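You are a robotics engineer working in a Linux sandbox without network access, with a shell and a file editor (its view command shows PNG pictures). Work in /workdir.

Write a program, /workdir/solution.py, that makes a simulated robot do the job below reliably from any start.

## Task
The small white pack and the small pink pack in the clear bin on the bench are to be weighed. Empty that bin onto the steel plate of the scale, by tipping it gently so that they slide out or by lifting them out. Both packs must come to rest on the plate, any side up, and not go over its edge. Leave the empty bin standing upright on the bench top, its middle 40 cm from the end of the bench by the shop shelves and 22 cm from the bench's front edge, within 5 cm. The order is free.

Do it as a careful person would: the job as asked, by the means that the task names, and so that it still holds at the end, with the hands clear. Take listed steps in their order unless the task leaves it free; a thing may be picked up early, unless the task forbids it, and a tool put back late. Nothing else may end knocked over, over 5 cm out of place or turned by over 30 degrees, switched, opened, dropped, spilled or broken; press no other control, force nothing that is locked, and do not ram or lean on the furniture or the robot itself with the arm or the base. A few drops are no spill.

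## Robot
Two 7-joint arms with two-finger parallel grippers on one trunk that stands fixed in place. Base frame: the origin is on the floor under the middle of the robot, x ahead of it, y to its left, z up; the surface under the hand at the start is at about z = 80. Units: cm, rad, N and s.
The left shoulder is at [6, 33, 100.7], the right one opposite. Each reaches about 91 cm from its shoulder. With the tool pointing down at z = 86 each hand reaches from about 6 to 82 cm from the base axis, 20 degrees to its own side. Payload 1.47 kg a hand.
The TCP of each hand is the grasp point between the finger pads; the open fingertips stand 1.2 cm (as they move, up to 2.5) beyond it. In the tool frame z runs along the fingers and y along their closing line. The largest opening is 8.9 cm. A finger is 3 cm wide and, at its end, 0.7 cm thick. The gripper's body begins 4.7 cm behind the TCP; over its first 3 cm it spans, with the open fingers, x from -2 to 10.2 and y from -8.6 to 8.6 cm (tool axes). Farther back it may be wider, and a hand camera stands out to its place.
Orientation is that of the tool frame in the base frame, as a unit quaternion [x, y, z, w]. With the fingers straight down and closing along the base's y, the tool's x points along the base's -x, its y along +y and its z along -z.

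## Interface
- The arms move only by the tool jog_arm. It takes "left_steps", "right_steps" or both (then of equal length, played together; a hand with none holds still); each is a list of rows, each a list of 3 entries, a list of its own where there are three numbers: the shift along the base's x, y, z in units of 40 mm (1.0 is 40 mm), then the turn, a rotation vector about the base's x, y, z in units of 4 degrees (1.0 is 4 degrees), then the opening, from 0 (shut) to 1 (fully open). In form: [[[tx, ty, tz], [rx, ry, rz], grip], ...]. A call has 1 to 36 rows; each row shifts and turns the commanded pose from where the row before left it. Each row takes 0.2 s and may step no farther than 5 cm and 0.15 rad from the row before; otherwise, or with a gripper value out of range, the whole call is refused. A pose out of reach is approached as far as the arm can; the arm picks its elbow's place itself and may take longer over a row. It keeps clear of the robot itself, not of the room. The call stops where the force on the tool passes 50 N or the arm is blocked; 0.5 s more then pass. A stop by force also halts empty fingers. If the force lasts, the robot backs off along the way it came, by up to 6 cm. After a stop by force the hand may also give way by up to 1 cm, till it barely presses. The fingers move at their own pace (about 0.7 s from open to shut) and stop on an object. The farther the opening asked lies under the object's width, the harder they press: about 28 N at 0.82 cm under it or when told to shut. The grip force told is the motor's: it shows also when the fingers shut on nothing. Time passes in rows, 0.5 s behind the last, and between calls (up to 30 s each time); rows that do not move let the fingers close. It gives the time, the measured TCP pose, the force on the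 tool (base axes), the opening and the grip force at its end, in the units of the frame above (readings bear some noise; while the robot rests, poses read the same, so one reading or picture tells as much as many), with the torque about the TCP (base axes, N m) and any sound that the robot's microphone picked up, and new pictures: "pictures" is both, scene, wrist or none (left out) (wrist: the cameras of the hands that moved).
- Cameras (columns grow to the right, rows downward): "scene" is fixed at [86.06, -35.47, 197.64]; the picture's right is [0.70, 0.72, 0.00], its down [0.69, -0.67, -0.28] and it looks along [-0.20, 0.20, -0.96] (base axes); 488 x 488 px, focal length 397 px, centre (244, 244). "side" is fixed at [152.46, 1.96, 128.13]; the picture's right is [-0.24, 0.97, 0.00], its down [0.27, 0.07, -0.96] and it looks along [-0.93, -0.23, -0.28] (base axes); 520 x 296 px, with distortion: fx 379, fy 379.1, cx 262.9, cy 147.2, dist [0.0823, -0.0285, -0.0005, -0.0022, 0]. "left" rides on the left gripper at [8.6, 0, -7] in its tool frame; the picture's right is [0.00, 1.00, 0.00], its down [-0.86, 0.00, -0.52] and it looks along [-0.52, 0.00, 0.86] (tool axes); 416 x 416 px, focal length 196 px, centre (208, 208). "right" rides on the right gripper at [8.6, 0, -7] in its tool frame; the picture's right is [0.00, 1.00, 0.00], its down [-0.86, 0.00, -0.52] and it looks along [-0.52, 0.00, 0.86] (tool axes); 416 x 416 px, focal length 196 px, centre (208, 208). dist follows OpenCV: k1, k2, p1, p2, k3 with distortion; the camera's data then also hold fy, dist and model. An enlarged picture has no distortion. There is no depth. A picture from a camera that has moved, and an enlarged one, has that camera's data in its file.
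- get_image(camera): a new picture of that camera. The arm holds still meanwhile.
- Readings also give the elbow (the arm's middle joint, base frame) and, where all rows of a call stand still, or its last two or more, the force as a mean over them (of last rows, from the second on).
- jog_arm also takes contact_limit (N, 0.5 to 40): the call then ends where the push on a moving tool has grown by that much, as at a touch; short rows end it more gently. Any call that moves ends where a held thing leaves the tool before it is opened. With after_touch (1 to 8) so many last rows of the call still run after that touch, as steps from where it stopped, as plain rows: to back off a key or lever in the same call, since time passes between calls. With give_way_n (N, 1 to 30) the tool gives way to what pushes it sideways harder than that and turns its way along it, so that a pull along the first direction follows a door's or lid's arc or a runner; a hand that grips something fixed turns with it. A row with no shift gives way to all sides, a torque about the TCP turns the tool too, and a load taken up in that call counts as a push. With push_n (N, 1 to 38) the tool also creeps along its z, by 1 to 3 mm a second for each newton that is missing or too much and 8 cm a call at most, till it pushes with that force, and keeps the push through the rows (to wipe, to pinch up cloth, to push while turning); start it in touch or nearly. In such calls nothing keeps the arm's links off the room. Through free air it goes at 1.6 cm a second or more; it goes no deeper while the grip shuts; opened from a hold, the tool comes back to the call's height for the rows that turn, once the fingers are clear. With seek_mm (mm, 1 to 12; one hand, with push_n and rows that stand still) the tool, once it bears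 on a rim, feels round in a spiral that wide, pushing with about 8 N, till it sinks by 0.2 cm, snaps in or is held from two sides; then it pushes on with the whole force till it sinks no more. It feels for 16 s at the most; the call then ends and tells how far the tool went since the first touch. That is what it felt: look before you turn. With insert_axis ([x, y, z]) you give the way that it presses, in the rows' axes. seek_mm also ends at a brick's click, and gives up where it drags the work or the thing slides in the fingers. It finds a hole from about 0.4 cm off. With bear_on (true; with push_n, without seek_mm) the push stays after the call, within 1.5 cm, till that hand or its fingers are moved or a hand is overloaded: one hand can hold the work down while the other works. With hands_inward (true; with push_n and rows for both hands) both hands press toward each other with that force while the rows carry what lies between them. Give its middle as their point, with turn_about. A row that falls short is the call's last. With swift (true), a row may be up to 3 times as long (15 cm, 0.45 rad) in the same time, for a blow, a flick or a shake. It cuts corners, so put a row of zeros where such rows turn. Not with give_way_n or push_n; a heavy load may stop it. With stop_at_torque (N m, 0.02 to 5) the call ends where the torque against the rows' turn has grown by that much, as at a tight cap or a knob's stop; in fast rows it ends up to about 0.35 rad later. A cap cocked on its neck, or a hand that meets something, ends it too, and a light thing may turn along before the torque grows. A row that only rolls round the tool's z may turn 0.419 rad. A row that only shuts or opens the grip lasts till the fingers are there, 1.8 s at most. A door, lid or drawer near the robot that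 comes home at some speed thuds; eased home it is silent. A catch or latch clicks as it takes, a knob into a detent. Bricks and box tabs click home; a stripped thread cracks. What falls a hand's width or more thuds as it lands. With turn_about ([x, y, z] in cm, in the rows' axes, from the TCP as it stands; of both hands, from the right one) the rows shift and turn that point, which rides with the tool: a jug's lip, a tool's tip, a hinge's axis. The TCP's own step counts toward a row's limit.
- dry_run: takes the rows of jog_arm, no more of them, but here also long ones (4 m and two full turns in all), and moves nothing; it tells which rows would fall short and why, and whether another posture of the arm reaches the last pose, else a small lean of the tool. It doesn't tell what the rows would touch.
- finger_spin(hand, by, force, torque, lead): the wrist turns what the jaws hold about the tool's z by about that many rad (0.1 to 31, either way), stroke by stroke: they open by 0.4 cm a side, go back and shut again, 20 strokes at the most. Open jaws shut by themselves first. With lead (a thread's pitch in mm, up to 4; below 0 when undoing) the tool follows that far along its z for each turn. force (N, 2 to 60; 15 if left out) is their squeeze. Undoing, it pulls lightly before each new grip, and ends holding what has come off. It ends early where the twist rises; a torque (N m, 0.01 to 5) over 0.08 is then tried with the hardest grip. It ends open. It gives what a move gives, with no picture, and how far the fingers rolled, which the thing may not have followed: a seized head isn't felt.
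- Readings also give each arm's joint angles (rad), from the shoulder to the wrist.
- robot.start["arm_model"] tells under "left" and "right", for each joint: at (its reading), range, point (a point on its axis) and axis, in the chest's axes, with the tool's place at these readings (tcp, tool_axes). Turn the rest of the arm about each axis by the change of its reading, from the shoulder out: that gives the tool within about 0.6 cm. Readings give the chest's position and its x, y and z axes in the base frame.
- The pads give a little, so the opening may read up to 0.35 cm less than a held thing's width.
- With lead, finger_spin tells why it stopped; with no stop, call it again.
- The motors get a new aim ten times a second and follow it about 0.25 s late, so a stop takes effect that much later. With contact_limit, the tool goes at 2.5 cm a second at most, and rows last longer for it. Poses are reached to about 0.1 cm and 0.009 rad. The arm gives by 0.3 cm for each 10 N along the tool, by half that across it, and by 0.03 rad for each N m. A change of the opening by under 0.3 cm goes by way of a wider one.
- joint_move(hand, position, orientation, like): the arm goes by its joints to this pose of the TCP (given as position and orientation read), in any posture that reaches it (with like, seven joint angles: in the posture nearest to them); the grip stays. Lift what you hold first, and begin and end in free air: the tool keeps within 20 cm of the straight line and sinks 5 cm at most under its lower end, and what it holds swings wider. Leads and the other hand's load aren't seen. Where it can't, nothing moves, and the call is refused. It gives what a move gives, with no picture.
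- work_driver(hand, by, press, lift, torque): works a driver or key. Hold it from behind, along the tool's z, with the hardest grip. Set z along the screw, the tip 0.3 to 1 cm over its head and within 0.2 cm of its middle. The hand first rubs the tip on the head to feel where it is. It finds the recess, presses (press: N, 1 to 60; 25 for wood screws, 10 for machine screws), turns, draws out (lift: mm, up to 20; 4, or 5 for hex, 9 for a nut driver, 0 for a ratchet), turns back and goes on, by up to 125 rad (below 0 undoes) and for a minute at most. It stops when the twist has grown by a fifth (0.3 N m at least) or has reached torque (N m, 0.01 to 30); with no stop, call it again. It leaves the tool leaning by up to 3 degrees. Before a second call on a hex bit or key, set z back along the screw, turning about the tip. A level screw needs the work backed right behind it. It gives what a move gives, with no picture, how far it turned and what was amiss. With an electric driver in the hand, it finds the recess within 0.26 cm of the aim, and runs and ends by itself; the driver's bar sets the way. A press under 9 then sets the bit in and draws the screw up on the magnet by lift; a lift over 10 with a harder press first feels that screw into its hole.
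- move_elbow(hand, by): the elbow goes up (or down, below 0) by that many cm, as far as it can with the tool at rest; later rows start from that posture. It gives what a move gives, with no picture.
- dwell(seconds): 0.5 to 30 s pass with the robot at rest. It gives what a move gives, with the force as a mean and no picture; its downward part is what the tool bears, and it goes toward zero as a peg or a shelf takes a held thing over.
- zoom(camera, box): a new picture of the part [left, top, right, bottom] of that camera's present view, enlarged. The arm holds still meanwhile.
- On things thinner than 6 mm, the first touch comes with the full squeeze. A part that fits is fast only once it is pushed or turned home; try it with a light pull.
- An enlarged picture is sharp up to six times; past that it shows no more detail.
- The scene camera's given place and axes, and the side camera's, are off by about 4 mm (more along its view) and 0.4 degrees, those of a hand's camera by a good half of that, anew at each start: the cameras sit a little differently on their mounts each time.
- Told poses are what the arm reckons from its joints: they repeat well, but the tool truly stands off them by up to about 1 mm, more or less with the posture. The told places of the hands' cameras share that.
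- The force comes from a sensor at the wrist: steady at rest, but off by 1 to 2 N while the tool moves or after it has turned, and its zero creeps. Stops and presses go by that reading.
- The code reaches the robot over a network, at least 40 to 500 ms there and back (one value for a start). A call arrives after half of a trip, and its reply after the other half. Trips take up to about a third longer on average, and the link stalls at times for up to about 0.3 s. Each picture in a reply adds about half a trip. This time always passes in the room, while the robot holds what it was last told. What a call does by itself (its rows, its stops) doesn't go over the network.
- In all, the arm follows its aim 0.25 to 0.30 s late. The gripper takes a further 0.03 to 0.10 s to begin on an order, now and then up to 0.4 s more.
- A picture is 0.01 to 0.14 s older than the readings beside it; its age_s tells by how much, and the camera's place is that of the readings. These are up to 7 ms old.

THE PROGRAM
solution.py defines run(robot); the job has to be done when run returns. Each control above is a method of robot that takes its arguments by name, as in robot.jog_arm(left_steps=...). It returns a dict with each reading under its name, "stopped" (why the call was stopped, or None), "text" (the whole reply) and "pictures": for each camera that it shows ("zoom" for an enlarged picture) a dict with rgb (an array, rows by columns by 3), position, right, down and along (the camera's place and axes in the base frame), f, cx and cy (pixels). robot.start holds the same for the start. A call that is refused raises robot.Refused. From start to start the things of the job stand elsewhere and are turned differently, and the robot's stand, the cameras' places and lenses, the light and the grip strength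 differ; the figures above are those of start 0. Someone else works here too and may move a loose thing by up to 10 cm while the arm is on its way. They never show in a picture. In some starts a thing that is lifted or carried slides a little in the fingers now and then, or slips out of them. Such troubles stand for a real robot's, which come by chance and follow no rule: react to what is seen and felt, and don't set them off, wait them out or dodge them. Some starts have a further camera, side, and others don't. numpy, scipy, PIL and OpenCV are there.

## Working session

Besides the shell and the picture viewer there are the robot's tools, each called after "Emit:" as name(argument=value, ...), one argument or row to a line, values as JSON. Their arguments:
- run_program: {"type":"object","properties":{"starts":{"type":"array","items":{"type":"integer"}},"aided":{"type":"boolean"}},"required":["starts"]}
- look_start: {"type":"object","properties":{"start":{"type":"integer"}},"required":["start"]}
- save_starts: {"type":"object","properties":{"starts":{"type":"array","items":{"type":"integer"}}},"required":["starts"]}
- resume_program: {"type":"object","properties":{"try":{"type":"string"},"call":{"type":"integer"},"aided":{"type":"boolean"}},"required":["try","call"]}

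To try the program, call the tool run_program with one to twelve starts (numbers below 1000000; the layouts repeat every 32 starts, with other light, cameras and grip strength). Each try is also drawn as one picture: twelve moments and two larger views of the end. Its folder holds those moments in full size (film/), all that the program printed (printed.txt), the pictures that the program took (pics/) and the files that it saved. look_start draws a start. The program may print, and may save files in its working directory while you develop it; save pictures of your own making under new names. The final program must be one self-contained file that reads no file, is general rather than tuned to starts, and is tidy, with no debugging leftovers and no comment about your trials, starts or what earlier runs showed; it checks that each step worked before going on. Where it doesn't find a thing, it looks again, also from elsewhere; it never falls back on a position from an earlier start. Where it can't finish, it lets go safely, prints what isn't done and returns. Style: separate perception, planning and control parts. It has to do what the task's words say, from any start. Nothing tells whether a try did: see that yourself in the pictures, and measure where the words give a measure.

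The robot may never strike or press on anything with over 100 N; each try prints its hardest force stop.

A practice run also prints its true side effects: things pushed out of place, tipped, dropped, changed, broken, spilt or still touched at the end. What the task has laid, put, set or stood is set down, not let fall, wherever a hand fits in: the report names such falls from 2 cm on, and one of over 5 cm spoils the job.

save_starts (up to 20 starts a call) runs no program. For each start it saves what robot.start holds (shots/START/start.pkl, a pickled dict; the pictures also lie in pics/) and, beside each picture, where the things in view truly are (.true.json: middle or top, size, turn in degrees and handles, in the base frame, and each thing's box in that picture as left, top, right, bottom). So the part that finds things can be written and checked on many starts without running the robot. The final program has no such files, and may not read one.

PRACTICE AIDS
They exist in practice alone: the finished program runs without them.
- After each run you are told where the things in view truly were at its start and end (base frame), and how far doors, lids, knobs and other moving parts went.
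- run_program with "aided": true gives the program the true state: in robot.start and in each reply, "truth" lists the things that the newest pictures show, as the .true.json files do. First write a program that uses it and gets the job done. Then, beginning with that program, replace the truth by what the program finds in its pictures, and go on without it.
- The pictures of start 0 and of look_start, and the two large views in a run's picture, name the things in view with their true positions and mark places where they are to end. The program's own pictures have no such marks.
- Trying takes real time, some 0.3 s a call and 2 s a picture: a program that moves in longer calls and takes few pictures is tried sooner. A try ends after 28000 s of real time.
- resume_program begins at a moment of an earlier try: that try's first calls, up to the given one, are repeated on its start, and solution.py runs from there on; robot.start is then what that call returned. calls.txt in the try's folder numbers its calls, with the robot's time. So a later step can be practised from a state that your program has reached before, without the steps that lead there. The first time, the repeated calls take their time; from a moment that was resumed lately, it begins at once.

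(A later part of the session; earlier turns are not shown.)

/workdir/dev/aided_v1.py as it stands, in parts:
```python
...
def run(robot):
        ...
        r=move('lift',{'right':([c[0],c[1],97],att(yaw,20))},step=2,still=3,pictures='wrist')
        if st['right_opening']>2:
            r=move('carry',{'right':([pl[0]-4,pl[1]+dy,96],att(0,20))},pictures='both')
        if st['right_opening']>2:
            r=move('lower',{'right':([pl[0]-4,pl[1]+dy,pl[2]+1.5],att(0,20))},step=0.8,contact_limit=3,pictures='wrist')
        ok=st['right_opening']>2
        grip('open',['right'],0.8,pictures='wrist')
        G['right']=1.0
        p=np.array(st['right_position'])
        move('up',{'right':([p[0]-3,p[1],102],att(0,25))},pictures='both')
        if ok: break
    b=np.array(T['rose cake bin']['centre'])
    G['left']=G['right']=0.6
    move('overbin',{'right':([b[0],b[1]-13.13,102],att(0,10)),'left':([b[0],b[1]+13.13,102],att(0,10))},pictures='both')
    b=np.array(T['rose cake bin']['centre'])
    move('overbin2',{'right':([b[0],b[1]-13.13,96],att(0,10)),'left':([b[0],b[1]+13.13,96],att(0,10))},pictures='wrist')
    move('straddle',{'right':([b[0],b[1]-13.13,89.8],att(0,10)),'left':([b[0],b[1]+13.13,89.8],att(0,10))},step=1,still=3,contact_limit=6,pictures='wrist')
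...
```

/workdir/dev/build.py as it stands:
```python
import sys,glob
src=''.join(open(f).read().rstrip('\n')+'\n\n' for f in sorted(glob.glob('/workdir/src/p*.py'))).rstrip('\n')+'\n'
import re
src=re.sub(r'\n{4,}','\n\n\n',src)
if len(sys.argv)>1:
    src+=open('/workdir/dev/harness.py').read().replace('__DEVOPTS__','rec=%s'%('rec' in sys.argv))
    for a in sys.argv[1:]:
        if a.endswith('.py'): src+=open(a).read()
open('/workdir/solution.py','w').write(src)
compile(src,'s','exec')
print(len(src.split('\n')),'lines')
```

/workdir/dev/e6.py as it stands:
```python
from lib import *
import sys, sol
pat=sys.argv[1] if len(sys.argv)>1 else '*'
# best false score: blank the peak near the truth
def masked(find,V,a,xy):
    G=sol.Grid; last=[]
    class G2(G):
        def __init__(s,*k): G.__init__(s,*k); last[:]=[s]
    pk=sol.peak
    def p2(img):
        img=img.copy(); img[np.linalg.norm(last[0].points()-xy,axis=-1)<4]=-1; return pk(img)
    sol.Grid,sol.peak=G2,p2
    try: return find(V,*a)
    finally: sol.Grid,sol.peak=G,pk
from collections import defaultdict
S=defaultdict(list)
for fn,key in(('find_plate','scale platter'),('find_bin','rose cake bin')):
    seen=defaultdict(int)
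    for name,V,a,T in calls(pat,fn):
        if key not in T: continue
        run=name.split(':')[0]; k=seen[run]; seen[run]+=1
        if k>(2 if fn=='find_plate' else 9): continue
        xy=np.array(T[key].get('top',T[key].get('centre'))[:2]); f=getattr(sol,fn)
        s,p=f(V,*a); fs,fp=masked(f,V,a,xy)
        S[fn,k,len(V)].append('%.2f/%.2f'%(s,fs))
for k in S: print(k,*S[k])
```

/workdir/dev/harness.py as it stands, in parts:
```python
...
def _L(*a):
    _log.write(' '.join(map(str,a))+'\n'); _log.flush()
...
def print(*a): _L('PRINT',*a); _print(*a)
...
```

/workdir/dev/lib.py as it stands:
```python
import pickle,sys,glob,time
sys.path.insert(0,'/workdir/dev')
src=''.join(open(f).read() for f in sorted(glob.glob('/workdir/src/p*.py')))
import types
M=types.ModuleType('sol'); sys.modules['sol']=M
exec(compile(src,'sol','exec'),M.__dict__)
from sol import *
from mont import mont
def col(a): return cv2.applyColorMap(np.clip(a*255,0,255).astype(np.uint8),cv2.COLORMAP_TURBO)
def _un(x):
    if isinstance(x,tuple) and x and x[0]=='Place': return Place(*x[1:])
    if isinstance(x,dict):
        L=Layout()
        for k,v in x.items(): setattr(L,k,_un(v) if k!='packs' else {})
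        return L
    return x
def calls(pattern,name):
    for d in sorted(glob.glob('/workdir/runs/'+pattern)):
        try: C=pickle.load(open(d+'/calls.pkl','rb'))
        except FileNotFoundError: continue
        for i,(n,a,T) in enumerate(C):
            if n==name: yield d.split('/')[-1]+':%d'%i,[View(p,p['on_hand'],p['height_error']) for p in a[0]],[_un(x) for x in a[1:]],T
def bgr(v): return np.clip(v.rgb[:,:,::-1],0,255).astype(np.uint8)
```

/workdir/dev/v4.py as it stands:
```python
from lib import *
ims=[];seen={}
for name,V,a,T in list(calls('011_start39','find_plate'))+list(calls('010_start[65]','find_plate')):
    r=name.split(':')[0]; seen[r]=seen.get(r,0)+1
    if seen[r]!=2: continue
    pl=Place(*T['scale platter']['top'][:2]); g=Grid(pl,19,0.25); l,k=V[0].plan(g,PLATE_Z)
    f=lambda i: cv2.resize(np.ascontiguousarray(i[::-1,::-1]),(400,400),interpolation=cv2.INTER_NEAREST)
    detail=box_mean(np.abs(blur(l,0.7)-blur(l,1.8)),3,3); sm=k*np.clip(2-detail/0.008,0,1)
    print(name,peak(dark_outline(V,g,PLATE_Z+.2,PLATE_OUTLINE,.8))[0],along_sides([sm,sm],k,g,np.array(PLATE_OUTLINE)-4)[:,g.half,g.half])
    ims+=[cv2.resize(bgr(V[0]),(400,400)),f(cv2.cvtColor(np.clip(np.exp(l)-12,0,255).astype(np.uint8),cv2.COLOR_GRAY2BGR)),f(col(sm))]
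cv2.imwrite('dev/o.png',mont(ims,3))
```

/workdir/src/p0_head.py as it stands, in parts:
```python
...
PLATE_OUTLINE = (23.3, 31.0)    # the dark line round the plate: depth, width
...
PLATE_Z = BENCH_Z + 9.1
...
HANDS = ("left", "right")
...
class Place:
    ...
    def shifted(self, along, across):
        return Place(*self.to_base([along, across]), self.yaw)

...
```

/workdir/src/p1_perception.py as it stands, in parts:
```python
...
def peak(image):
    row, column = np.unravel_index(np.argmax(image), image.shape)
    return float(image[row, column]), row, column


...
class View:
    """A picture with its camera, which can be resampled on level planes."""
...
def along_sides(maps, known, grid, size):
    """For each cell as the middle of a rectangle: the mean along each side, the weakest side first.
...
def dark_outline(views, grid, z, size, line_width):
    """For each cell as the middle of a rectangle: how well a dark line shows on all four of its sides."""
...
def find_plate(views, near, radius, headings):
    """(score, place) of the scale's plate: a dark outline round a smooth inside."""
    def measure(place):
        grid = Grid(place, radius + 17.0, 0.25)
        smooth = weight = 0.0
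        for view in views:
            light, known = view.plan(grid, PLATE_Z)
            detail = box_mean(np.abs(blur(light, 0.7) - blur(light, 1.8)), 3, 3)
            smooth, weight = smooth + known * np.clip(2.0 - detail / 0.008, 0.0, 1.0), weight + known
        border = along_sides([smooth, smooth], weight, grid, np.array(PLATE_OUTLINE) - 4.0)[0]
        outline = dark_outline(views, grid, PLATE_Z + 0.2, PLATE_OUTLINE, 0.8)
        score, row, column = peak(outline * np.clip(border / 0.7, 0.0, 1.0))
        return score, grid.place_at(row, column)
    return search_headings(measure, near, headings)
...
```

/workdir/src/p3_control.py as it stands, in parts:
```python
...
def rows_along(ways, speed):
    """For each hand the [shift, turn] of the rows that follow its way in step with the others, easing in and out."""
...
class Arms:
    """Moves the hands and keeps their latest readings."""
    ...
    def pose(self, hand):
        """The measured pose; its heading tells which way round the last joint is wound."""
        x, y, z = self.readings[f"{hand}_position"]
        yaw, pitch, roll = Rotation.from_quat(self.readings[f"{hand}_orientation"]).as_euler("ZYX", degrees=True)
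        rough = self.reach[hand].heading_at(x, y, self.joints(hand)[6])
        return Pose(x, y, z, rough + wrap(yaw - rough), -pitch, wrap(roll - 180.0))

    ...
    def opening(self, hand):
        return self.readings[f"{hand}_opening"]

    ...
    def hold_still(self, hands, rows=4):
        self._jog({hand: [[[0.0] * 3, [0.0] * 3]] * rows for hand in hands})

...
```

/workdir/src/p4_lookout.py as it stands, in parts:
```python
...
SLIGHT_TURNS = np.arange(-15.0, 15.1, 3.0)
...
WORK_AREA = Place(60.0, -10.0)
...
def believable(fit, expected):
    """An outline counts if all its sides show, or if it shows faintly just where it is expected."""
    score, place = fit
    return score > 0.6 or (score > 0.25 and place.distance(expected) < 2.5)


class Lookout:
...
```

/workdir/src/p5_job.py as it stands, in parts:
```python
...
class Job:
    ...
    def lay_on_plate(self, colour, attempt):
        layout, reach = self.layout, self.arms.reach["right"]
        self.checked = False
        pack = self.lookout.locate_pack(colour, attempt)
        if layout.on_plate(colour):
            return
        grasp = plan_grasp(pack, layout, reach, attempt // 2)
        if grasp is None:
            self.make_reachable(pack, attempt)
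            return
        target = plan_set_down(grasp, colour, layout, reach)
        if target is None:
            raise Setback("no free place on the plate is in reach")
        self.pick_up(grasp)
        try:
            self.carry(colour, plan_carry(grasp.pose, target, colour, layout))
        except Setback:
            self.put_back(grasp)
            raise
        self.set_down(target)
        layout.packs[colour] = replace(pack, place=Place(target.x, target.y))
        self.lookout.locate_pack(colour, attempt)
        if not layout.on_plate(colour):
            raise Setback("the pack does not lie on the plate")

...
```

View /workdir/dev/o.png

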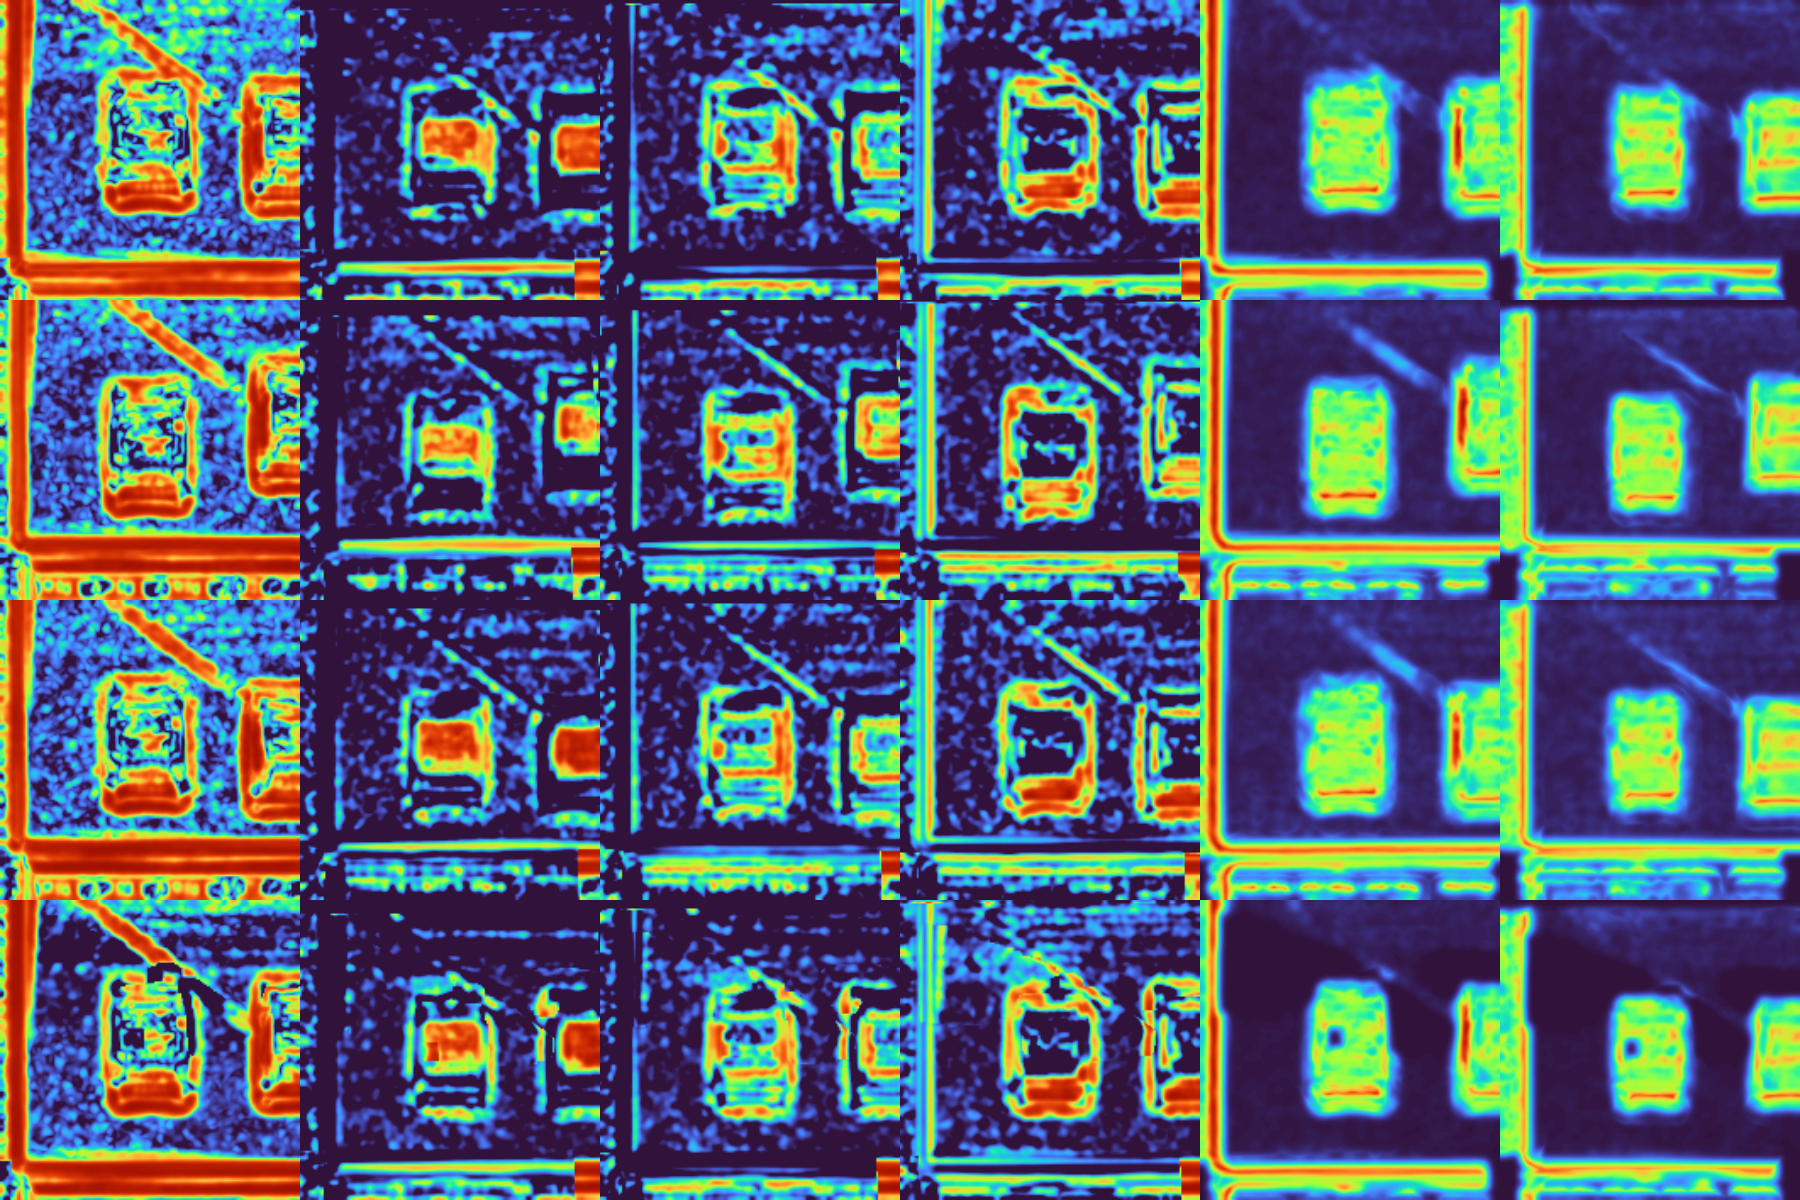

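```bash
cd /workdir && sed -i "s/T\['scale platter'\]\['top'\]/T['scale platter'].get('top',T['scale platter'].get('centre'))/; s#dev/o.png#dev/plate.png#; s/(400,400)/(300,300)/g" dev/v4.py && python dev/v4.py
```

```text
011_start39:2 0.5539114266633988 [0.98521984 0.9937478  1.         1.        ]
010_start5:2 0.8595543444156647 [0.95620376 0.9926448  1.         1.        ]
010_start6:2 0.5262953341007233 [0.96458715 0.99455225 0.99893534 1.        ]
```

View /workdir/dev/plate.png

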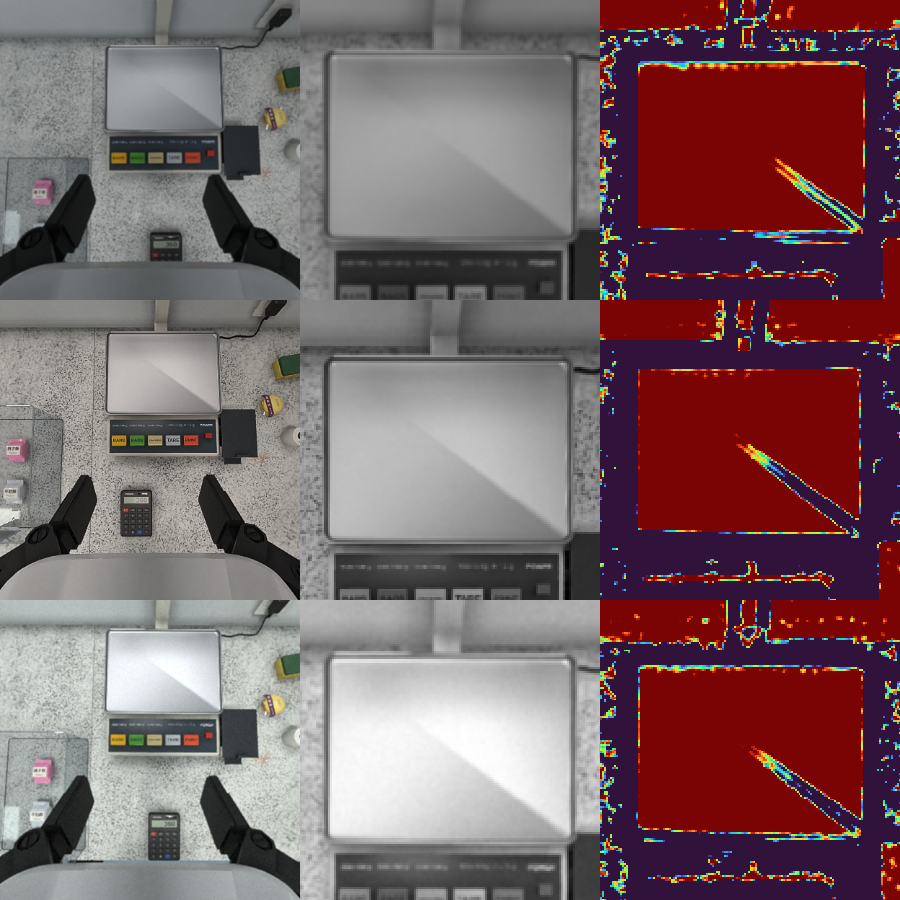

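```bash
cd /workdir && python - <<'E'
p='src/p1_perception.py'; s=open(p).read()
s=s.replace('''        border = along_sides([smooth, smooth], weight, grid, np.array(PLATE_OUTLINE) - 4.0)[0]
        outline = dark_outline(views, grid, PLATE_Z + 0.2, PLATE_OUTLINE, 0.8)
        score, row, column = peak(outline * np.clip(border / 0.7, 0.0, 1.0))
''','''        inside = along_sides([smooth] * 2, weight, grid, np.array(PLATE_OUTLINE) - 4.0)[0]
        edge = along_sides([weight - smooth] * 2, weight, grid, PLATE_OUTLINE)[0]
        line = dark_outline(views, grid, PLATE_Z + 0.2, PLATE_OUTLINE, 0.8)
        score, row, column = peak(np.clip(inside / 0.7, 0.0, 1.0) * (line + edge) / 2)
''')
open(p,'w').write(s)
E
cat > dev/e7.py <<'E'
exec(open('dev/e6.py').read().split('from collections')[0])
import json
from collections import defaultdict
S=defaultdict(list); seen=defaultdict(int)
def ev(k,V,a,xy):
    s,p=find_plate(V,*a); fs,fp=masked(find_plate,V,a,xy); S[k].append((s,fs,np.linalg.norm(p.xy-xy),abs(p.yaw)))
for name,V,a,T in calls('*','find_plate'):
    run=name.split(':')[0]; k=seen[run]; seen[run]+=1
    if k<4: ev(min(k,2),V,a,np.array(T['scale platter'].get('top',T['scale platter'].get('centre'))[:2]))
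for s in range(32):
    st=pickle.load(open(f'shots/{s}/start.pkl','rb')); T={}
    for c in st['pictures']:
        for t in json.load(open(f'shots/{s}/pics/000_{c}.true.json'))['things']: T[t['name']]=t
    ev('shots',[View(st['pictures']['scene'],False)],[WORK_AREA,50.0,SLIGHT_TURNS],np.array(T['scale platter'].get('top',T['scale platter'].get('centre'))[:2]))
for k,a in S.items():
    a=np.array(a); print(k,len(a),'true',np.sort(a[:,0])[:4].round(2),'false',np.sort(a[:,1])[-4:].round(2),'err',a[:,2].max().round(1),a[:,3].max().round(1))
E
time python dev/e7.py
```

```text
0 9 true [0.71 0.73 0.74 0.83] false [0.2  0.22 0.24 0.27] err 1.1 1.2
1 9 true [0.62 0.69 0.69 0.73] false [0.18 0.18 0.18 0.19] err 0.7 0.6
2 18 true [0.73 0.77 0.81 0.83] false [0.27 0.29 0.3  0.31] err 0.5 1.2
shots 32 true [0.57 0.64 0.64 0.67] false [0.26 0.27 0.32 0.4 ] err 1.5 1.2
real	3m55.436s
user	6m8.168s
sys	0m21.540s
```

```bash
cd /workdir && sed -i 's/(score > 0.25 and place.distance/(score > 0.35 and place.distance/' src/p4_lookout.py && cat > dev/inj_a.py <<'E'

def _inject(R):
    import random
    rnd=random.Random(int(R.start['left_position'][0]*100)+int(R.start['pictures']['scene']['rgb'].sum())%1000)
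    todo=dict(pack=[rnd.uniform(0.05,0.9) for _ in range(2)],binslip=[rnd.uniform(0.1,0.9)],packshift=[1],binshift=[1])
    follow=Arms.follow
    def f(self,ways,speed,**o):
        n=len(next(iter(ways.values())))
        if n>6 and list(ways)==['right'] and todo['pack'] and self.grips['right']==0 and self.opening('right')>2.3:
            fr=todo['pack'].pop(); rows=rows_along(ways,speed)['right'][:32]; i=int(fr*len(rows))
            st=[[a,b,0.0 if k<i else 0.8] for k,(a,b) in enumerate(rows[:i+2])]+[[[0,0,0],[0,0,0],0.8]]*2
            self.readings.update(self.robot.jog_arm(right_steps=st)); self.hold_still(['right'],1)
            _L('INJ slip at',self.readings['right_position']); return 'the held thing left the tool'
        if n>6 and len(ways)==2 and todo['binslip']:
            fr=todo['binslip'].pop(); rows=rows_along(ways,speed); i=int(fr*len(rows['left'])); h=rnd.choice(HANDS)
            st={k+'_steps':[[a,b,0.0] for a,b in rows[k][:i+1]]+[[[0,0,0],[0,0,0],0.25 if k==h else 0.0]]*3 for k in HANDS}
            self.readings.update(self.robot.jog_arm(**st))
            _L('INJ binslip',h,self.readings['right_position']); return 'the held thing left the tool'
        return follow(self,ways,speed,**o)
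    Arms.follow=f
    pg=globals()['plan_grasp']
    def g(pack,layout,reach,attempt=0):
        if todo['packshift'] and rnd.random()<0.5:
            todo['packshift'].pop(); a=rnd.uniform(0,6.28); d=rnd.uniform(2,10); _L('INJ packshift',round(d*np.cos(a),1),round(d*np.sin(a),1))
            G=pg(pack,layout,reach,attempt)
            return G and replace(G,pose=replace(G.pose,x=G.pose.x+d*np.cos(a),y=G.pose.y+d*np.sin(a)))
        return pg(pack,layout,reach,attempt)
    globals()['plan_grasp']=g
    bs=Lookout.bin_stayed
    def b(self):
        r=bs(self)
        if todo['binshift']:
            todo['binshift'].pop(); a=rnd.uniform(0,6.28); d=rnd.uniform(2,10); _L('INJ binshift',round(d*np.cos(a),1),round(d*np.sin(a),1))
            self.layout.bin=self.layout.bin.shifted(d*np.cos(a),d*np.sin(a))
        return r
    Lookout.bin_stayed=b
E
cat > dev/sum.sh <<'E'
for d in runs/$1; do echo "== $d"; grep -E "find_packs|plan_|PRINT|joint_move|>>|INJ|Error" $d/log.txt | grep -v "changed by as much\|plan_rim\|plan_set\|: row 1$" | sed -E 's/ [0-9.]+s$//; s/  \* (find|plan)_//; s/ w4.7//g; s/\(.r., 0.*//; s/ span 4.7 open 7.7//; s/Could not yet//; s/ z80.4//g' | tr '\n' ';' | cut -c1-${2:-2500}; echo; done
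E
python dev/build.py dev rec dev/inj_a.py
```

```text
1396 lines
```

Emit:
run_program(
  starts=[8,9,11,12],
  aided=true,
)

```text
start 8: the program ran to its end; ended at 337 s after 193 calls; force stops 0; side effects: milk was dropped, not set down; peach milk was dropped, not set down; picture: runs/012_start8/film.png
truly, at the start (base frame, cm): milk biscuit pack middle [49.0, 6.9, 81.9], turned -90.0 degrees; scale platter top [83.0, -44.0, 89.1], turned -90.0 degrees; peach biscuit pack middle [62.0, 6.9, 81.9], turned -90.0 degrees; rose cake bin middle [54.9, 6.9, 86.2], turned -90.0 degrees; weighing bench top [41.0, -21.0, 80.0], turned -90.0 degrees; calculator middle [42.0, -31.1, 81.0], turned -90.0 degrees; bars key middle [64.2, -31.9, 88.0], slid to -0.0 (shut 0.0, open 0.3)
truly, at the end (base frame, cm): milk biscuit pack middle [80.3, -49.1, 91.5], turned -161.0 degrees; scale platter top [83.0, -44.0, 89.1], turned -90.0 degrees; peach biscuit pack middle [82.7, -38.6, 91.5], turned -161.0 degrees; rose cake bin middle [48.6, 29.2, 86.2], turned -90.0 degrees; weighing bench top [41.0, -21.0, 80.0], turned -90.0 degrees; calculator middle [42.0, -31.1, 81.0], turned -90.0 degrees; bars key middle [64.2, -31.9, 88.0], slid to -0.0 (shut 0.0, open 0.3); bags key middle [64.2, -36.8, 88.0], slid to -0.0 (shut 0.0, open 0.3); crackers key middle [64.2, -41.8, 88.0], slid to -0.0 (shut 0.0, open 0.3); tare key middle [64.2, -46.7, 88.0], slid to -0.0 (shut 0.0, open 0.3); print key middle [64.2, -51.7, 88.0], slid to -0.0 (shut 0.0, open 0.3); scale power switch middle [65.4, -56.3, 88.5], slid to 2.4 (shut 0.0, open 2.4)
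truly, parts that move: bars key slides from 0 (shut) to 3 (open) mm: -0 at the start, -0 to -0 on the way, -0 at the end; bags key slides from 0 (shut) to 3 (open) mm: -0 at the start, -0 to -0 on the way, -0 at the end; crackers key slides from 0 (shut) to 3 (open) mm: -0 at the start, -0 to -0 on the way, -0 at the end; tare key slides from 0 (shut) to 3 (open) mm: -0 at the start, -0 to -0 on the way, -0 at the end; print key slides from 0 (shut) to 3 (open) mm: -0 at the start, -0 to -0 on the way, -0 at the end; scale power switch slides from 0 (shut) to 24 (open) mm: 24 at the start, 24 to 24 on the way, 24 at the end; scale platter slides from -2 (shut) to 6 (open) mm: 0 at the start, 0 to 0.2 on the way, 0 at the end; label roll lid turns from 0 (shut) to 105 (open) degrees: -0 at the start, -0 to -0 on the way, -0 at the end
Could not yet lay the pink pack on the plate: the fingers did not close on the pack.
Could not yet lay the pink pack on the plate: a move was stopped: the held thing left the tool.
Could not yet lay the white pack on the plate: a move was stopped: the held thing left the tool.
Could not yet stand the bin at its place: a hand met something above the bin's wall.
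Could not yet stand the bin at its place: the carrying was stopped: the held thing left the tool.
Both packs lie on the plate, and the empty bin stands at its place.

start 9: the program ran to its end; ended at 328 s after 158 calls; force stops 0; side effects: peach milk was dropped, not set down; picture: runs/012_start9/film.png
truly, at the start (base frame, cm): milk biscuit pack middle [40.3, -12.0, 81.9], turned -90.0 degrees; scale platter top [78.0, -49.0, 89.1], turned -90.0 degrees; peach biscuit pack middle [53.3, -12.0, 81.9], turned -90.0 degrees; rose cake bin middle [46.2, -12.0, 86.2], turned -90.0 degrees; weighing bench top [36.0, -26.0, 80.0], turned -90.0 degrees; bars key middle [59.2, -36.9, 88.0], slid to -0.0 (shut 0.0, open 0.3); bags key middle [59.2, -41.8, 88.0], slid to -0.0 (shut 0.0, open 0.3); crackers key middle [59.2, -46.8, 88.0], slid to -0.0 (shut 0.0, open 0.3); calculator middle [33.3, -50.0, 81.0], turned -90.0 degrees; tare key middle [59.2, -51.7, 88.0], slid to -0.0 (shut 0.0, open 0.3); print key middle [59.2, -56.7, 88.0], slid to -0.0 (shut 0.0, open 0.3)
truly, at the end (base frame, cm): milk biscuit pack middle [75.5, -53.7, 90.6], turned -90.0 degrees; scale platter top [78.0, -49.0, 89.1], turned -90.0 degrees; peach biscuit pack middle [58.8, -21.0, 81.9], turned -92.0 degrees; rose cake bin middle [46.2, -12.0, 86.2], turned -90.0 degrees; weighing bench top [36.0, -26.0, 80.0], turned -90.0 degrees; bars key middle [59.2, -36.9, 88.0], slid to -0.0 (shut 0.0, open 0.3); bags key middle [59.2, -41.8, 88.0], slid to -0.0 (shut 0.0, open 0.3); crackers key middle [59.2, -46.8, 88.0], slid to -0.0 (shut 0.0, open 0.3); tare key middle [59.2, -51.7, 88.0], slid to -0.0 (shut 0.0, open 0.3); calculator middle [33.3,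 -50.0, 81.0], turned -90.0 degrees; print key middle [59.2, -56.7, 88.0], slid to -0.0 (shut 0.0, open 0.3)
truly, parts that move: bars key slides from 0 (shut) to 3 (open) mm: -0 at the start, -0 to -0 on the way, -0 at the end; bags key slides from 0 (shut) to 3 (open) mm: -0 at the start, -0 to -0 on the way, -0 at the end; crackers key slides from 0 (shut) to 3 (open) mm: -0 at the start, -0 to -0 on the way, -0 at the end; tare key slides from 0 (shut) to 3 (open) mm: -0 at the start, -0 to -0 on the way, -0 at the end; print key slides from 0 (shut) to 3 (open) mm: -0 at the start, -0 to -0 on the way, -0 at the end; scale power switch slides from 0 (shut) to 24 (open) mm: 24 at the start, 24 to 24 on the way, 24 at the end; scale platter slides from -2 (shut) to 6 (open) mm: 0 at the start, 0 to 0.1 on the way, 0 at the end; label roll lid turns from 0 (shut) to 105 (open) degrees: -0 at the start, -0 to -0 on the way, -0 at the end
Could not yet lay the pink pack on the plate: a move was stopped: the held thing left the tool.
Could not yet lay the white pack on the plate: a move was stopped: the held thing left the tool.
Not done: lay the pink pack on the plate.

start 11: the program ran to its end; ended at 388 s after 201 calls; force stops 0; side effects: none; picture: runs/012_start11/film.png
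truly, at the start (base frame, cm): milk biscuit pack middle [44.0, 6.8, 81.9], turned -90.0 degrees; scale platter top [78.0, -44.0, 89.1], turned -90.0 degrees; peach biscuit pack middle [57.0, 6.8, 81.9], turned -90.0 degrees; rose cake bin middle [49.9, 6.8, 86.2], turned -90.0 degrees; weighing bench top [36.0, -21.0, 80.0], turned -90.0 degrees; calculator middle [37.0, -31.2, 81.0], turned -90.0 degrees; bars key middle [59.2, -31.9, 88.0], slid to -0.0 (shut 0.0, open 0.3); bags key middle [59.2, -36.8, 88.0], slid to -0.0 (shut 0.0, open 0.3); crackers key middle [59.2, -41.8, 88.0], slid to -0.0 (shut 0.0, open 0.3)
truly, at the end (base frame, cm): milk biscuit pack middle [76.6, -38.4, 90.6], turned -89.0 degrees; scale platter top [78.0, -44.0, 89.1], turned -90.0 degrees; peach biscuit pack middle [75.7, -49.0, 90.6], turned -1.0 degrees; rose cake bin middle [43.7, 29.0, 86.2], turned -90.0 degrees; weighing bench top [36.0, -21.0, 80.0], turned -90.0 degrees; bars key middle [59.2, -31.9, 88.0], slid to -0.0 (shut 0.0, open 0.3); bags key middle [59.2, -36.8, 88.0], slid to -0.0 (shut 0.0, open 0.3); calculator middle [37.0, -31.2, 81.0], turned -90.0 degrees; crackers key middle [59.2, -41.8, 88.0], slid to -0.0 (shut 0.0, open 0.3); tare key middle [59.2, -46.7, 88.0], slid to -0.0 (shut 0.0, open 0.3); print key middle [59.2, -51.7, 88.0], slid to -0.0 (shut 0.0, open 0.3); scale power switch middle [60.4, -56.3, 88.5], slid to 2.4 (shut 0.0, open 2.4)
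truly, parts that move: bars key slides from 0 (shut) to 3 (open) mm: -0 at the start, -0 to -0 on the way, -0 at the end; bags key slides from 0 (shut) to 3 (open) mm: -0 at the start, -0 to -0 on the way, -0 at the end; crackers key slides from 0 (shut) to 3 (open) mm: -0 at the start, -0 to -0 on the way, -0 at the end; tare key slides from 0 (shut) to 3 (open) mm: -0 at the start, -0 to -0 on the way, -0 at the end; print key slides from 0 (shut) to 3 (open) mm: -0 at the start, -0 to -0 on the way, -0 at the end; scale power switch slides from 0 (shut) to 24 (open) mm: 24 at the start, 24 to 24 on the way, 24 at the end; scale platter slides from -2 (shut) to 6 (open) mm: 0 at the start, 0 to 0.1 on the way, 0 at the end; label roll lid turns from 0 (shut) to 105 (open) degrees: -0 at the start, -0 to -0 on the way, -0 at the end
Could not yet lay the pink pack on the plate: a move was stopped: the held thing left the tool.
Could not yet lay the pink pack on the plate: the right hand did not get to its pose.
Could not yet lay the white pack on the plate: a move was stopped: the held thing left the tool.
Could not yet stand the bin at its place: the fingers did not close on both walls.
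Could not yet stand the bin at its place: the carrying was stopped: the held thing left the tool.
Both packs lie on the plate, and the empty bin stands at its place.

start 12: the program ran to its end; ended at 266 s after 156 calls; force stops 0; side effects: none; picture: runs/012_start12/film.png
truly, at the start (base frame, cm): milk biscuit pack middle [43.6, -7.0, 81.9], turned -90.0 degrees; scale platter top [73.0, -44.0, 89.1], turned -90.0 degrees; peach biscuit pack middle [56.6, -7.0, 81.9], turned -90.0 degrees; rose cake bin middle [49.5, -7.0, 86.2], turned -90.0 degrees; weighing bench top [31.0, -21.0, 80.0], turned -90.0 degrees; bars key middle [54.2, -31.9, 88.0], slid to -0.0 (shut 0.0, open 0.3); bags key middle [54.2, -36.8, 88.0], slid to -0.0 (shut 0.0, open 0.3); crackers key middle [54.2, -41.8, 88.0], slid to -0.0 (shut 0.0, open 0.3); tare key middle [54.2, -46.7, 88.0], slid to -0.0 (shut 0.0, open 0.3); calculator middle [36.6, -45.0, 81.0], turned -90.0 degrees; print key middle [54.2, -51.7, 88.0], slid to -0.0 (shut 0.0, open 0.3); scale power switch middle [55.4, -56.3, 88.5], slid to 2.4 (shut 0.0, open 2.4); price scale middle [71.1, -49.0, 99.2], turned -90.0 degrees; scale platter middle [73.0, -44.0, 88.9], slid to 0.0 (shut -0.2, open 0.6)
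truly, at the end (base frame, cm): milk biscuit pack middle [70.0, -38.5, 90.6], turned -90.0 degrees; scale platter top [73.0, -44.0, 89.1], turned -90.0 degrees; peach biscuit pack middle [69.7, -43.3, 90.6], turned -90.0 degrees; rose cake bin middle [39.4, 29.0, 86.2], turned -90.0 degrees; weighing bench top [31.0, -21.0, 80.0], turned -90.0 degrees; bars key middle [54.2, -31.9, 88.0], slid to -0.0 (shut 0.0, open 0.3); bags key middle [54.2, -36.8, 88.0], slid to -0.0 (shut 0.0, open 0.3); crackers key middle [54.2, -41.8, 88.0], slid to -0.0 (shut 0.0, open 0.3); tare key middle [54.2, -46.7, 88.0], slid to -0.0 (shut 0.0, open 0.3); print key middle [54.2, -51.7, 88.0], slid to -0.0 (shut 0.0, open 0.3); calculator middle [36.6, -45.0, 81.0], turned -90.0 degrees; scale power switch middle [55.4, -56.3, 88.5], slid to 2.4 (shut 0.0, open 2.4); right carton flap middle [38.5, 84.4, 121.4], turned to 12.0 degrees (shut 0.0, open 270.0); price scale middle [71.1, -49.0, 99.2], turned -90.0 degrees; scale platter middle [73.0, -44.0, 88.9], slid to 0.0 (shut -0.2, open 0.6)
truly, parts that move: bars key slides from 0 (shut) to 3 (open) mm: -0 at the start, -0 to -0 on the way, -0 at the end; bags key slides from 0 (shut) to 3 (open) mm: -0 at the start, -0 to -0 on the way, -0 at the end; crackers key slides from 0 (shut) to 3 (open) mm: -0 at the start, -0 to -0 on the way, -0 at the end; tare key slides from 0 (shut) to 3 (open) mm: -0 at the start, -0 to -0 on the way, -0 at the end; print key slides from 0 (shut) to 3 (open) mm: -0 at the start, -0 to -0 on the way, -0 at the end; scale power switch slides from 0 (shut) to 24 (open) mm: 24 at the start, 24 to 24 on the way, 24 at the end; scale platter slides from -2 (shut) to 6 (open) mm: 0 at the start, 0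 to 0.4 on the way, 0 at the end; right carton flap turns from 0 (shut) to 270 (open) degrees: 12 at the start, 12 to 12 on the way, 12 at the end
Could not yet lay the pink pack on the plate: the hand met something above the pack.
Could not yet lay the pink pack on the plate: a move was stopped: the held thing left the tool.
Could not yet lay the white pack on the plate: a move was stopped: the held thing left the tool.
Could not yet stand the bin at its place: the fingers did not close on both walls.
Could not yet stand the bin at its place: the carrying was stopped: the held thing left the tool.
Both packs lie on the plate, and the empty bin stands at its place.
```

```bash
cd /workdir; bash dev/sum.sh '012*' 2600
```

```text
== runs/012_start11
packs [pink(56.7,7.0,0.0) s0.36, white(44.0,7.0,0.0) s0.21];packs [pink(57.0,7.0,0.0) s0.44];grasp G[P(56.7,7.0,83.3,0,15)];     >> heard: thud;INJ slip at [70.53, -25.21, 94.41];PRINT  lay the pink pack on the plate: a move was stopped: the held thing left the tool.;packs [pink(69.3,-23.2,-10.0) z80.0 s0.44];INJ packshift 6.5 6.4;grasp G[P(69.5,-22.1,82.3,80,-10) span 7.3 open 8.9];     >> right hand out of reach, approached as far as the arm can: row 11 (row 11: the arm is stretched; short by 0.6 cm and 0.052 rad);PRINT  lay the pink pack on the plate: the right hand did not get to its pose.;packs [white(44.0,7.2,0.0) s0.25];grasp G[P(43.7,7.2,83.3,0,15)];INJ slip at [51.09, -1.42, 97.69];PRINT  lay the white pack on the plate: a move was stopped: the held thing left the tool.;packs [];packs [white(38.6,2.0,-15.0) s0.16];packs [white(38.8,2.3,-15.0) s0.17];grasp None;drag [P(38.8,2.3,85.9,0,0), P(44.3,4.7,85.9,0,0)];packs [pink(69.3,-23.2,-10.0) z80.0 s0.50];grasp G[P(69.3,-23.0,82.4,-100,15) span 7.3 open 8.9];packs [pink(75.5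,-49.0,-90.0) z89.1 s0.50];packs [white(39.3,2.5,-15.0) s0.16];grasp G[P(37.4,3.1,83.0,-0,0)];packs [white(76.7,-38.0,0.0) z89.1 s0.31, pink(75.7,-49.0,-90.0) z89.1 s0.28];INJ binshift 1.8 4.4;PRINT  stand the bin at its place: the fingers did not close on both walls.;INJ binslip right [44.75, 11.5, 92.04];PRINT  stand the bin at its place: the carrying was stopped: the held thing left the tool.;packs [pink(75.5,-49.0,-90.0) z89.1 s0.46, white(76.5,-38.8,20.0) z89.1 s0.22];packs [white(76.4,-38.5,0.0) z89.1 s0.31, pink(75.4,-48.8,-90.0) z89.1 s0.26];PRINT Both packs lie on the plate, and the empty bin stands at its place.;

== runs/012_start12
packs [pink(56.3,-6.9,-5.0) s0.31, white(43.5,-6.9,0.0) s0.21];packs [pink(56.3,-6.9,0.0) s0.41];INJ packshift -5.1 6.0;grasp G[P(56.0,-6.9,83.3,-0,15)];PRINT  lay the pink pack on the plate: the hand met something above the pack.;packs [pink(56.5,-6.7,0.0) s0.50];grasp G[P(56.3,-6.7,83.3,0,15)];INJ slip at [67.43, -37.04, 94.79];PRINT  lay the pink pack on the plate: a move was stopped: the held thing left the tool.;packs [white(43.3,-6.7,0.0) s0.20];grasp G[P(43.0,-6.7,83.3,0,15)];     >> heard: thud;INJ slip at [48.74, -11.12, 95.39];PRINT  lay the white pack on the plate: a move was stopped: the held thing left the tool.;packs [white(44.2,-5.6,-5.0) s0.37];packs [white(44.2,-5.4,0.0) s0.37];grasp G[P(44.0,-5.4,83.3,-0,15)];packs [pink(69.6,-43.1,0.0) z89.1 s0.58, white(69.9,-39.1,0.0) z89.1 s0.41];INJ binshift -3.3 -5.7;PRINT  stand the bin at its place: the fingers did not close on both walls.;INJ binslip right [43.73, 0.19, 91.91];PRINT  stand the bin at its place: the carrying was stopped: the held thing left the tool.;packs [pink(69.6,-42.9,-5.0) z89.1 s0.54, white(69.9,-38.9,0.0) z89.1 s0.35];packs [pink(69.4,-43.1,0.0) z89.1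 s0.56, white(69.6,-39.1,0.0) z89.1 s0.39];PRINT Both packs lie on the plate, and the empty bin stands at its place.;

== runs/012_start8
packs [pink(61.9,7.1,0.0) s0.29, white(49.1,6.8,0.0) s0.16];packs [pink(61.9,7.1,0.0) s0.46];INJ packshift 5.4 -1.3;grasp G[P(61.6,7.1,83.3,0,15)];PRINT  lay the pink pack on the plate: the fingers did not close on the pack.;packs [pink(61.9,7.1,0.0) s0.57];grasp G[P(61.6,7.1,83.3,0,15)];     >> heard: thud;INJ slip at [64.97, -1.25, 98.02];PRINT  lay the pink pack on the plate: a move was stopped: the held thing left the tool.;packs [white(48.9,7.3,0.0) s0.27];grasp G[P(48.6,7.3,83.3,-0,15)];     >> heard: thud;INJ slip at [70.45, -19.68, 94.71];PRINT  lay the white pack on the plate: a move was stopped: the held thing left the tool.;packs [white(71.5,-13.9,-30.0) w3.0 z80.0 s0.04];packs [];packs [pink(66.5,1.8,-10.0) w3.0 s0.18, white(72.0,-14.2,-30.0) w3.0 z80.0 s0.08];packs [white(72.0,-14.2,-30.0) w3.0 z80.0 s0.05];grasp G[P(71.9,-14.5,82.4,60,15) span 7.3 open 8.9];packs [white(80.6,-49.1,-85.0) w3.0 z89.1 s0.13];packs [pink(66.7,2.2,-10.0) w3.0 s0.16];grasp G[P(64.3,2.7,83.6,-10,30) span 3.0 open 6.0];packs [pink(82.9,-38.6,5.0) w3.0 z89.1 s0.17, white(81.1,-48.8,-45.0) w3.0 z89.1 s0.05];INJ binshift 2.6 3.4;PRINT  stand the bin at its place: a hand met something above the bin's wall.;INJ binslip left [53.12, 0.32, 91.81];PRINT  stand the bin at its place: the carrying was stopped: the held thing left the tool.;packs [pink(83.1,-38.6,0.0) w3.0 z89.1 s0.22, white(80.9,-48.8,-70.0) w3.0 z89.1 s0.05];packs [white(80.4,-49.1,-85.0) w3.0 z89.1 s0.10, pink(82.4,-38.6,5.0) w3.0 z89.1 s0.09];PRINT Both packs lie on the plate, and the empty bin stands at its place.;

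== runs/012_start9
packs [pink(52.8,-11.9,0.0) s0.31, white(40.0,-11.9,0.0) s0.21];packs [pink(53.0,-11.9,0.0) s0.41];INJ packshift 3.3 -1.4;grasp G[P(52.8,-11.9,83.3,-0,15)];     >> heard: thud;INJ slip at [65.58, -24.35, 97.64];PRINT  lay the pink pack on the plate: a move was stopped: the held thing left the tool.;packs [pink(58.8,-21.9,-5.0) s0.49];packs [pink(58.8,-21.9,-5.0) s0.44];grasp None;drag [P(58.0,-20.5,86.3,-60,40), P(53.3,-16.8,86.3,-60,40)];packs [white(40.0,-11.7,0.0) s0.20];grasp G[P(39.8,-11.7,83.3,0,15)];     >> heard: thud;INJ slip at [56.13, -21.15, 97.68];PRINT  lay the white pack on the plate: a move was stopped: the held thing left the tool.;packs [pink(59.1,-21.4,0.0) s0.37];packs [pink(59.2,-21.3,-5.0) s0.44];packs [white(37.9,-16.8,75.0) s0.27, pink(59.2,-21.3,-5.0) s0.25];packs [white(37.9,-16.5,75.0) s0.13];grasp G[P(38.1,-16.1,83.5,-105,30)];packs [white(75.0,-53.6,0.0) z89.1 s0.19];packs [pink(59.1,-21.4,0.0) s0.54];grasp None;drag [P(58.0,-20.3,86.3,-45,40), P(53.2,-16.7,86.3,-45,40)];packs [pink(59.1,-21.1,0.0) s0.51];grasp None;drag [P(58.0,-20.0,86.3,-45,40), P(53.1,-16.5,86.3,-45,40)];packs [pink(58.9,-21.1,0.0) s0.53];grasp None;drag [P(57.7,-20.0,86.3,-45,40), P(52.9,-16.5,86.3,-45,40)];packs [pink(58.6,-20.9,0.0) s0.50];grasp None;drag [P(57.5,-19.8,86.3,-45,40), P(52.6,-16.3,86.3,-45,40)];PRINT Not done: lay the pink pack on the plate.;
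```

```bash
cd /workdir && grep -n -A14 -m1 "plan_drag" runs/012_start9/log.txt | sed -E "s/, \[[-0-9., ]{25,}\]\)/)/g" | cut -c1-170; echo; grep -n -B8 -m1 "did not get to" runs/012_start11/log.txt | cut -c1-220
```

```text
70:  * plan_drag [P(58.0,-20.5,86.3,-60,40), P(53.3,-16.8,86.3,-60,40)] 0.4s
71-47 jog_arm 88.5  ('r', 11, [58.0, -20.5, 98.35], 0.0, [0.4, 0.7, 0.1])
72-48 jog_arm 96.0 {'contact_limit': 3.0} ('r', 35, [58.02, -20.48, 86.14], 0.0, [0.4, 0.1, 0.4])
73-     >> stopped in row 34 (right hand): the force on the tool changed by as much as was asked; the commanded pose now lies on the row's line, as far along as the tool 
74-49 jog_arm 100.4 {'contact_limit': 12.0} ('r', 18, [53.17, -16.85, 86.16], 0.0, [-0.1, -0.2, 0.0])
75-  TRUTH [('peac', [58.1, -21.4, 81.9], -96.0, 90)]
76-50 jog_arm 102.7  ('r', 7, [53.17, -16.83, 98.4], 0.0, [-0.2, 0.0, -0.2])
77-51 jog_arm 105.7  ('r', 11, [26.5, -16.37, 100.02], 8.88, [0.0, -1.2, 0.2])
78-52 zoom {'camera': 'right', 'box': [90.1, 38.3, 261.6, 209.8]}
79-53 jog_arm 108.0  ('r', 5, [26.48, -7.31, 100.03], 8.88, [-0.1, -0.5, -0.3])
80-54 zoom {'camera': 'right', 'box': [154.4, 38.3, 325.9, 209.8]}
81-55 jog_arm 110.2  ('r', 5, [34.43, -12.04, 100.08], 8.88, [-0.5, -0.6, -0.5])
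82-56 zoom {'camera': 'right', 'box': [124.8, 98.6, 291.2, 264.9]}
83-57 get_image {'camera': 'right'}
84-  * find_bin [0.84, (46.0,-12.0,-0.6)] 0.6s

63-43 zoom {'camera': 'right', 'box': [140.0, 75.9, 308.2, 244.1]}
64-44 get_image {'camera': 'right'}
65-  * find_packs [pink(69.3,-23.2,-10.0) w4.7 z80.0 s0.44] 0.7s
66-INJ packshift 6.5 6.4
67-  * plan_grasp G[P(69.5,-22.1,82.3,80,-10) span 7.3 open 8.9] 0.3s
68-  * plan_set_down P(74.1,-48.9,91.4,135,-10) 0.0s
69-45 jog_arm 85.5  ('r', 15, [72.37, -17.56, 98.85], 8.89, [0.3, 0.2, 0.6], [0.2, 1.0, 0.1, 0.4, -0.1, 1.7, -0.8])
70-     >> right hand out of reach, approached as far as the arm can: row 11 (row 11: the arm is stretched; short by 0.6 cm and 0.052 rad)
71:PRINT Could not yet lay the pink pack on the plate: the right hand did not get to its pose.
```

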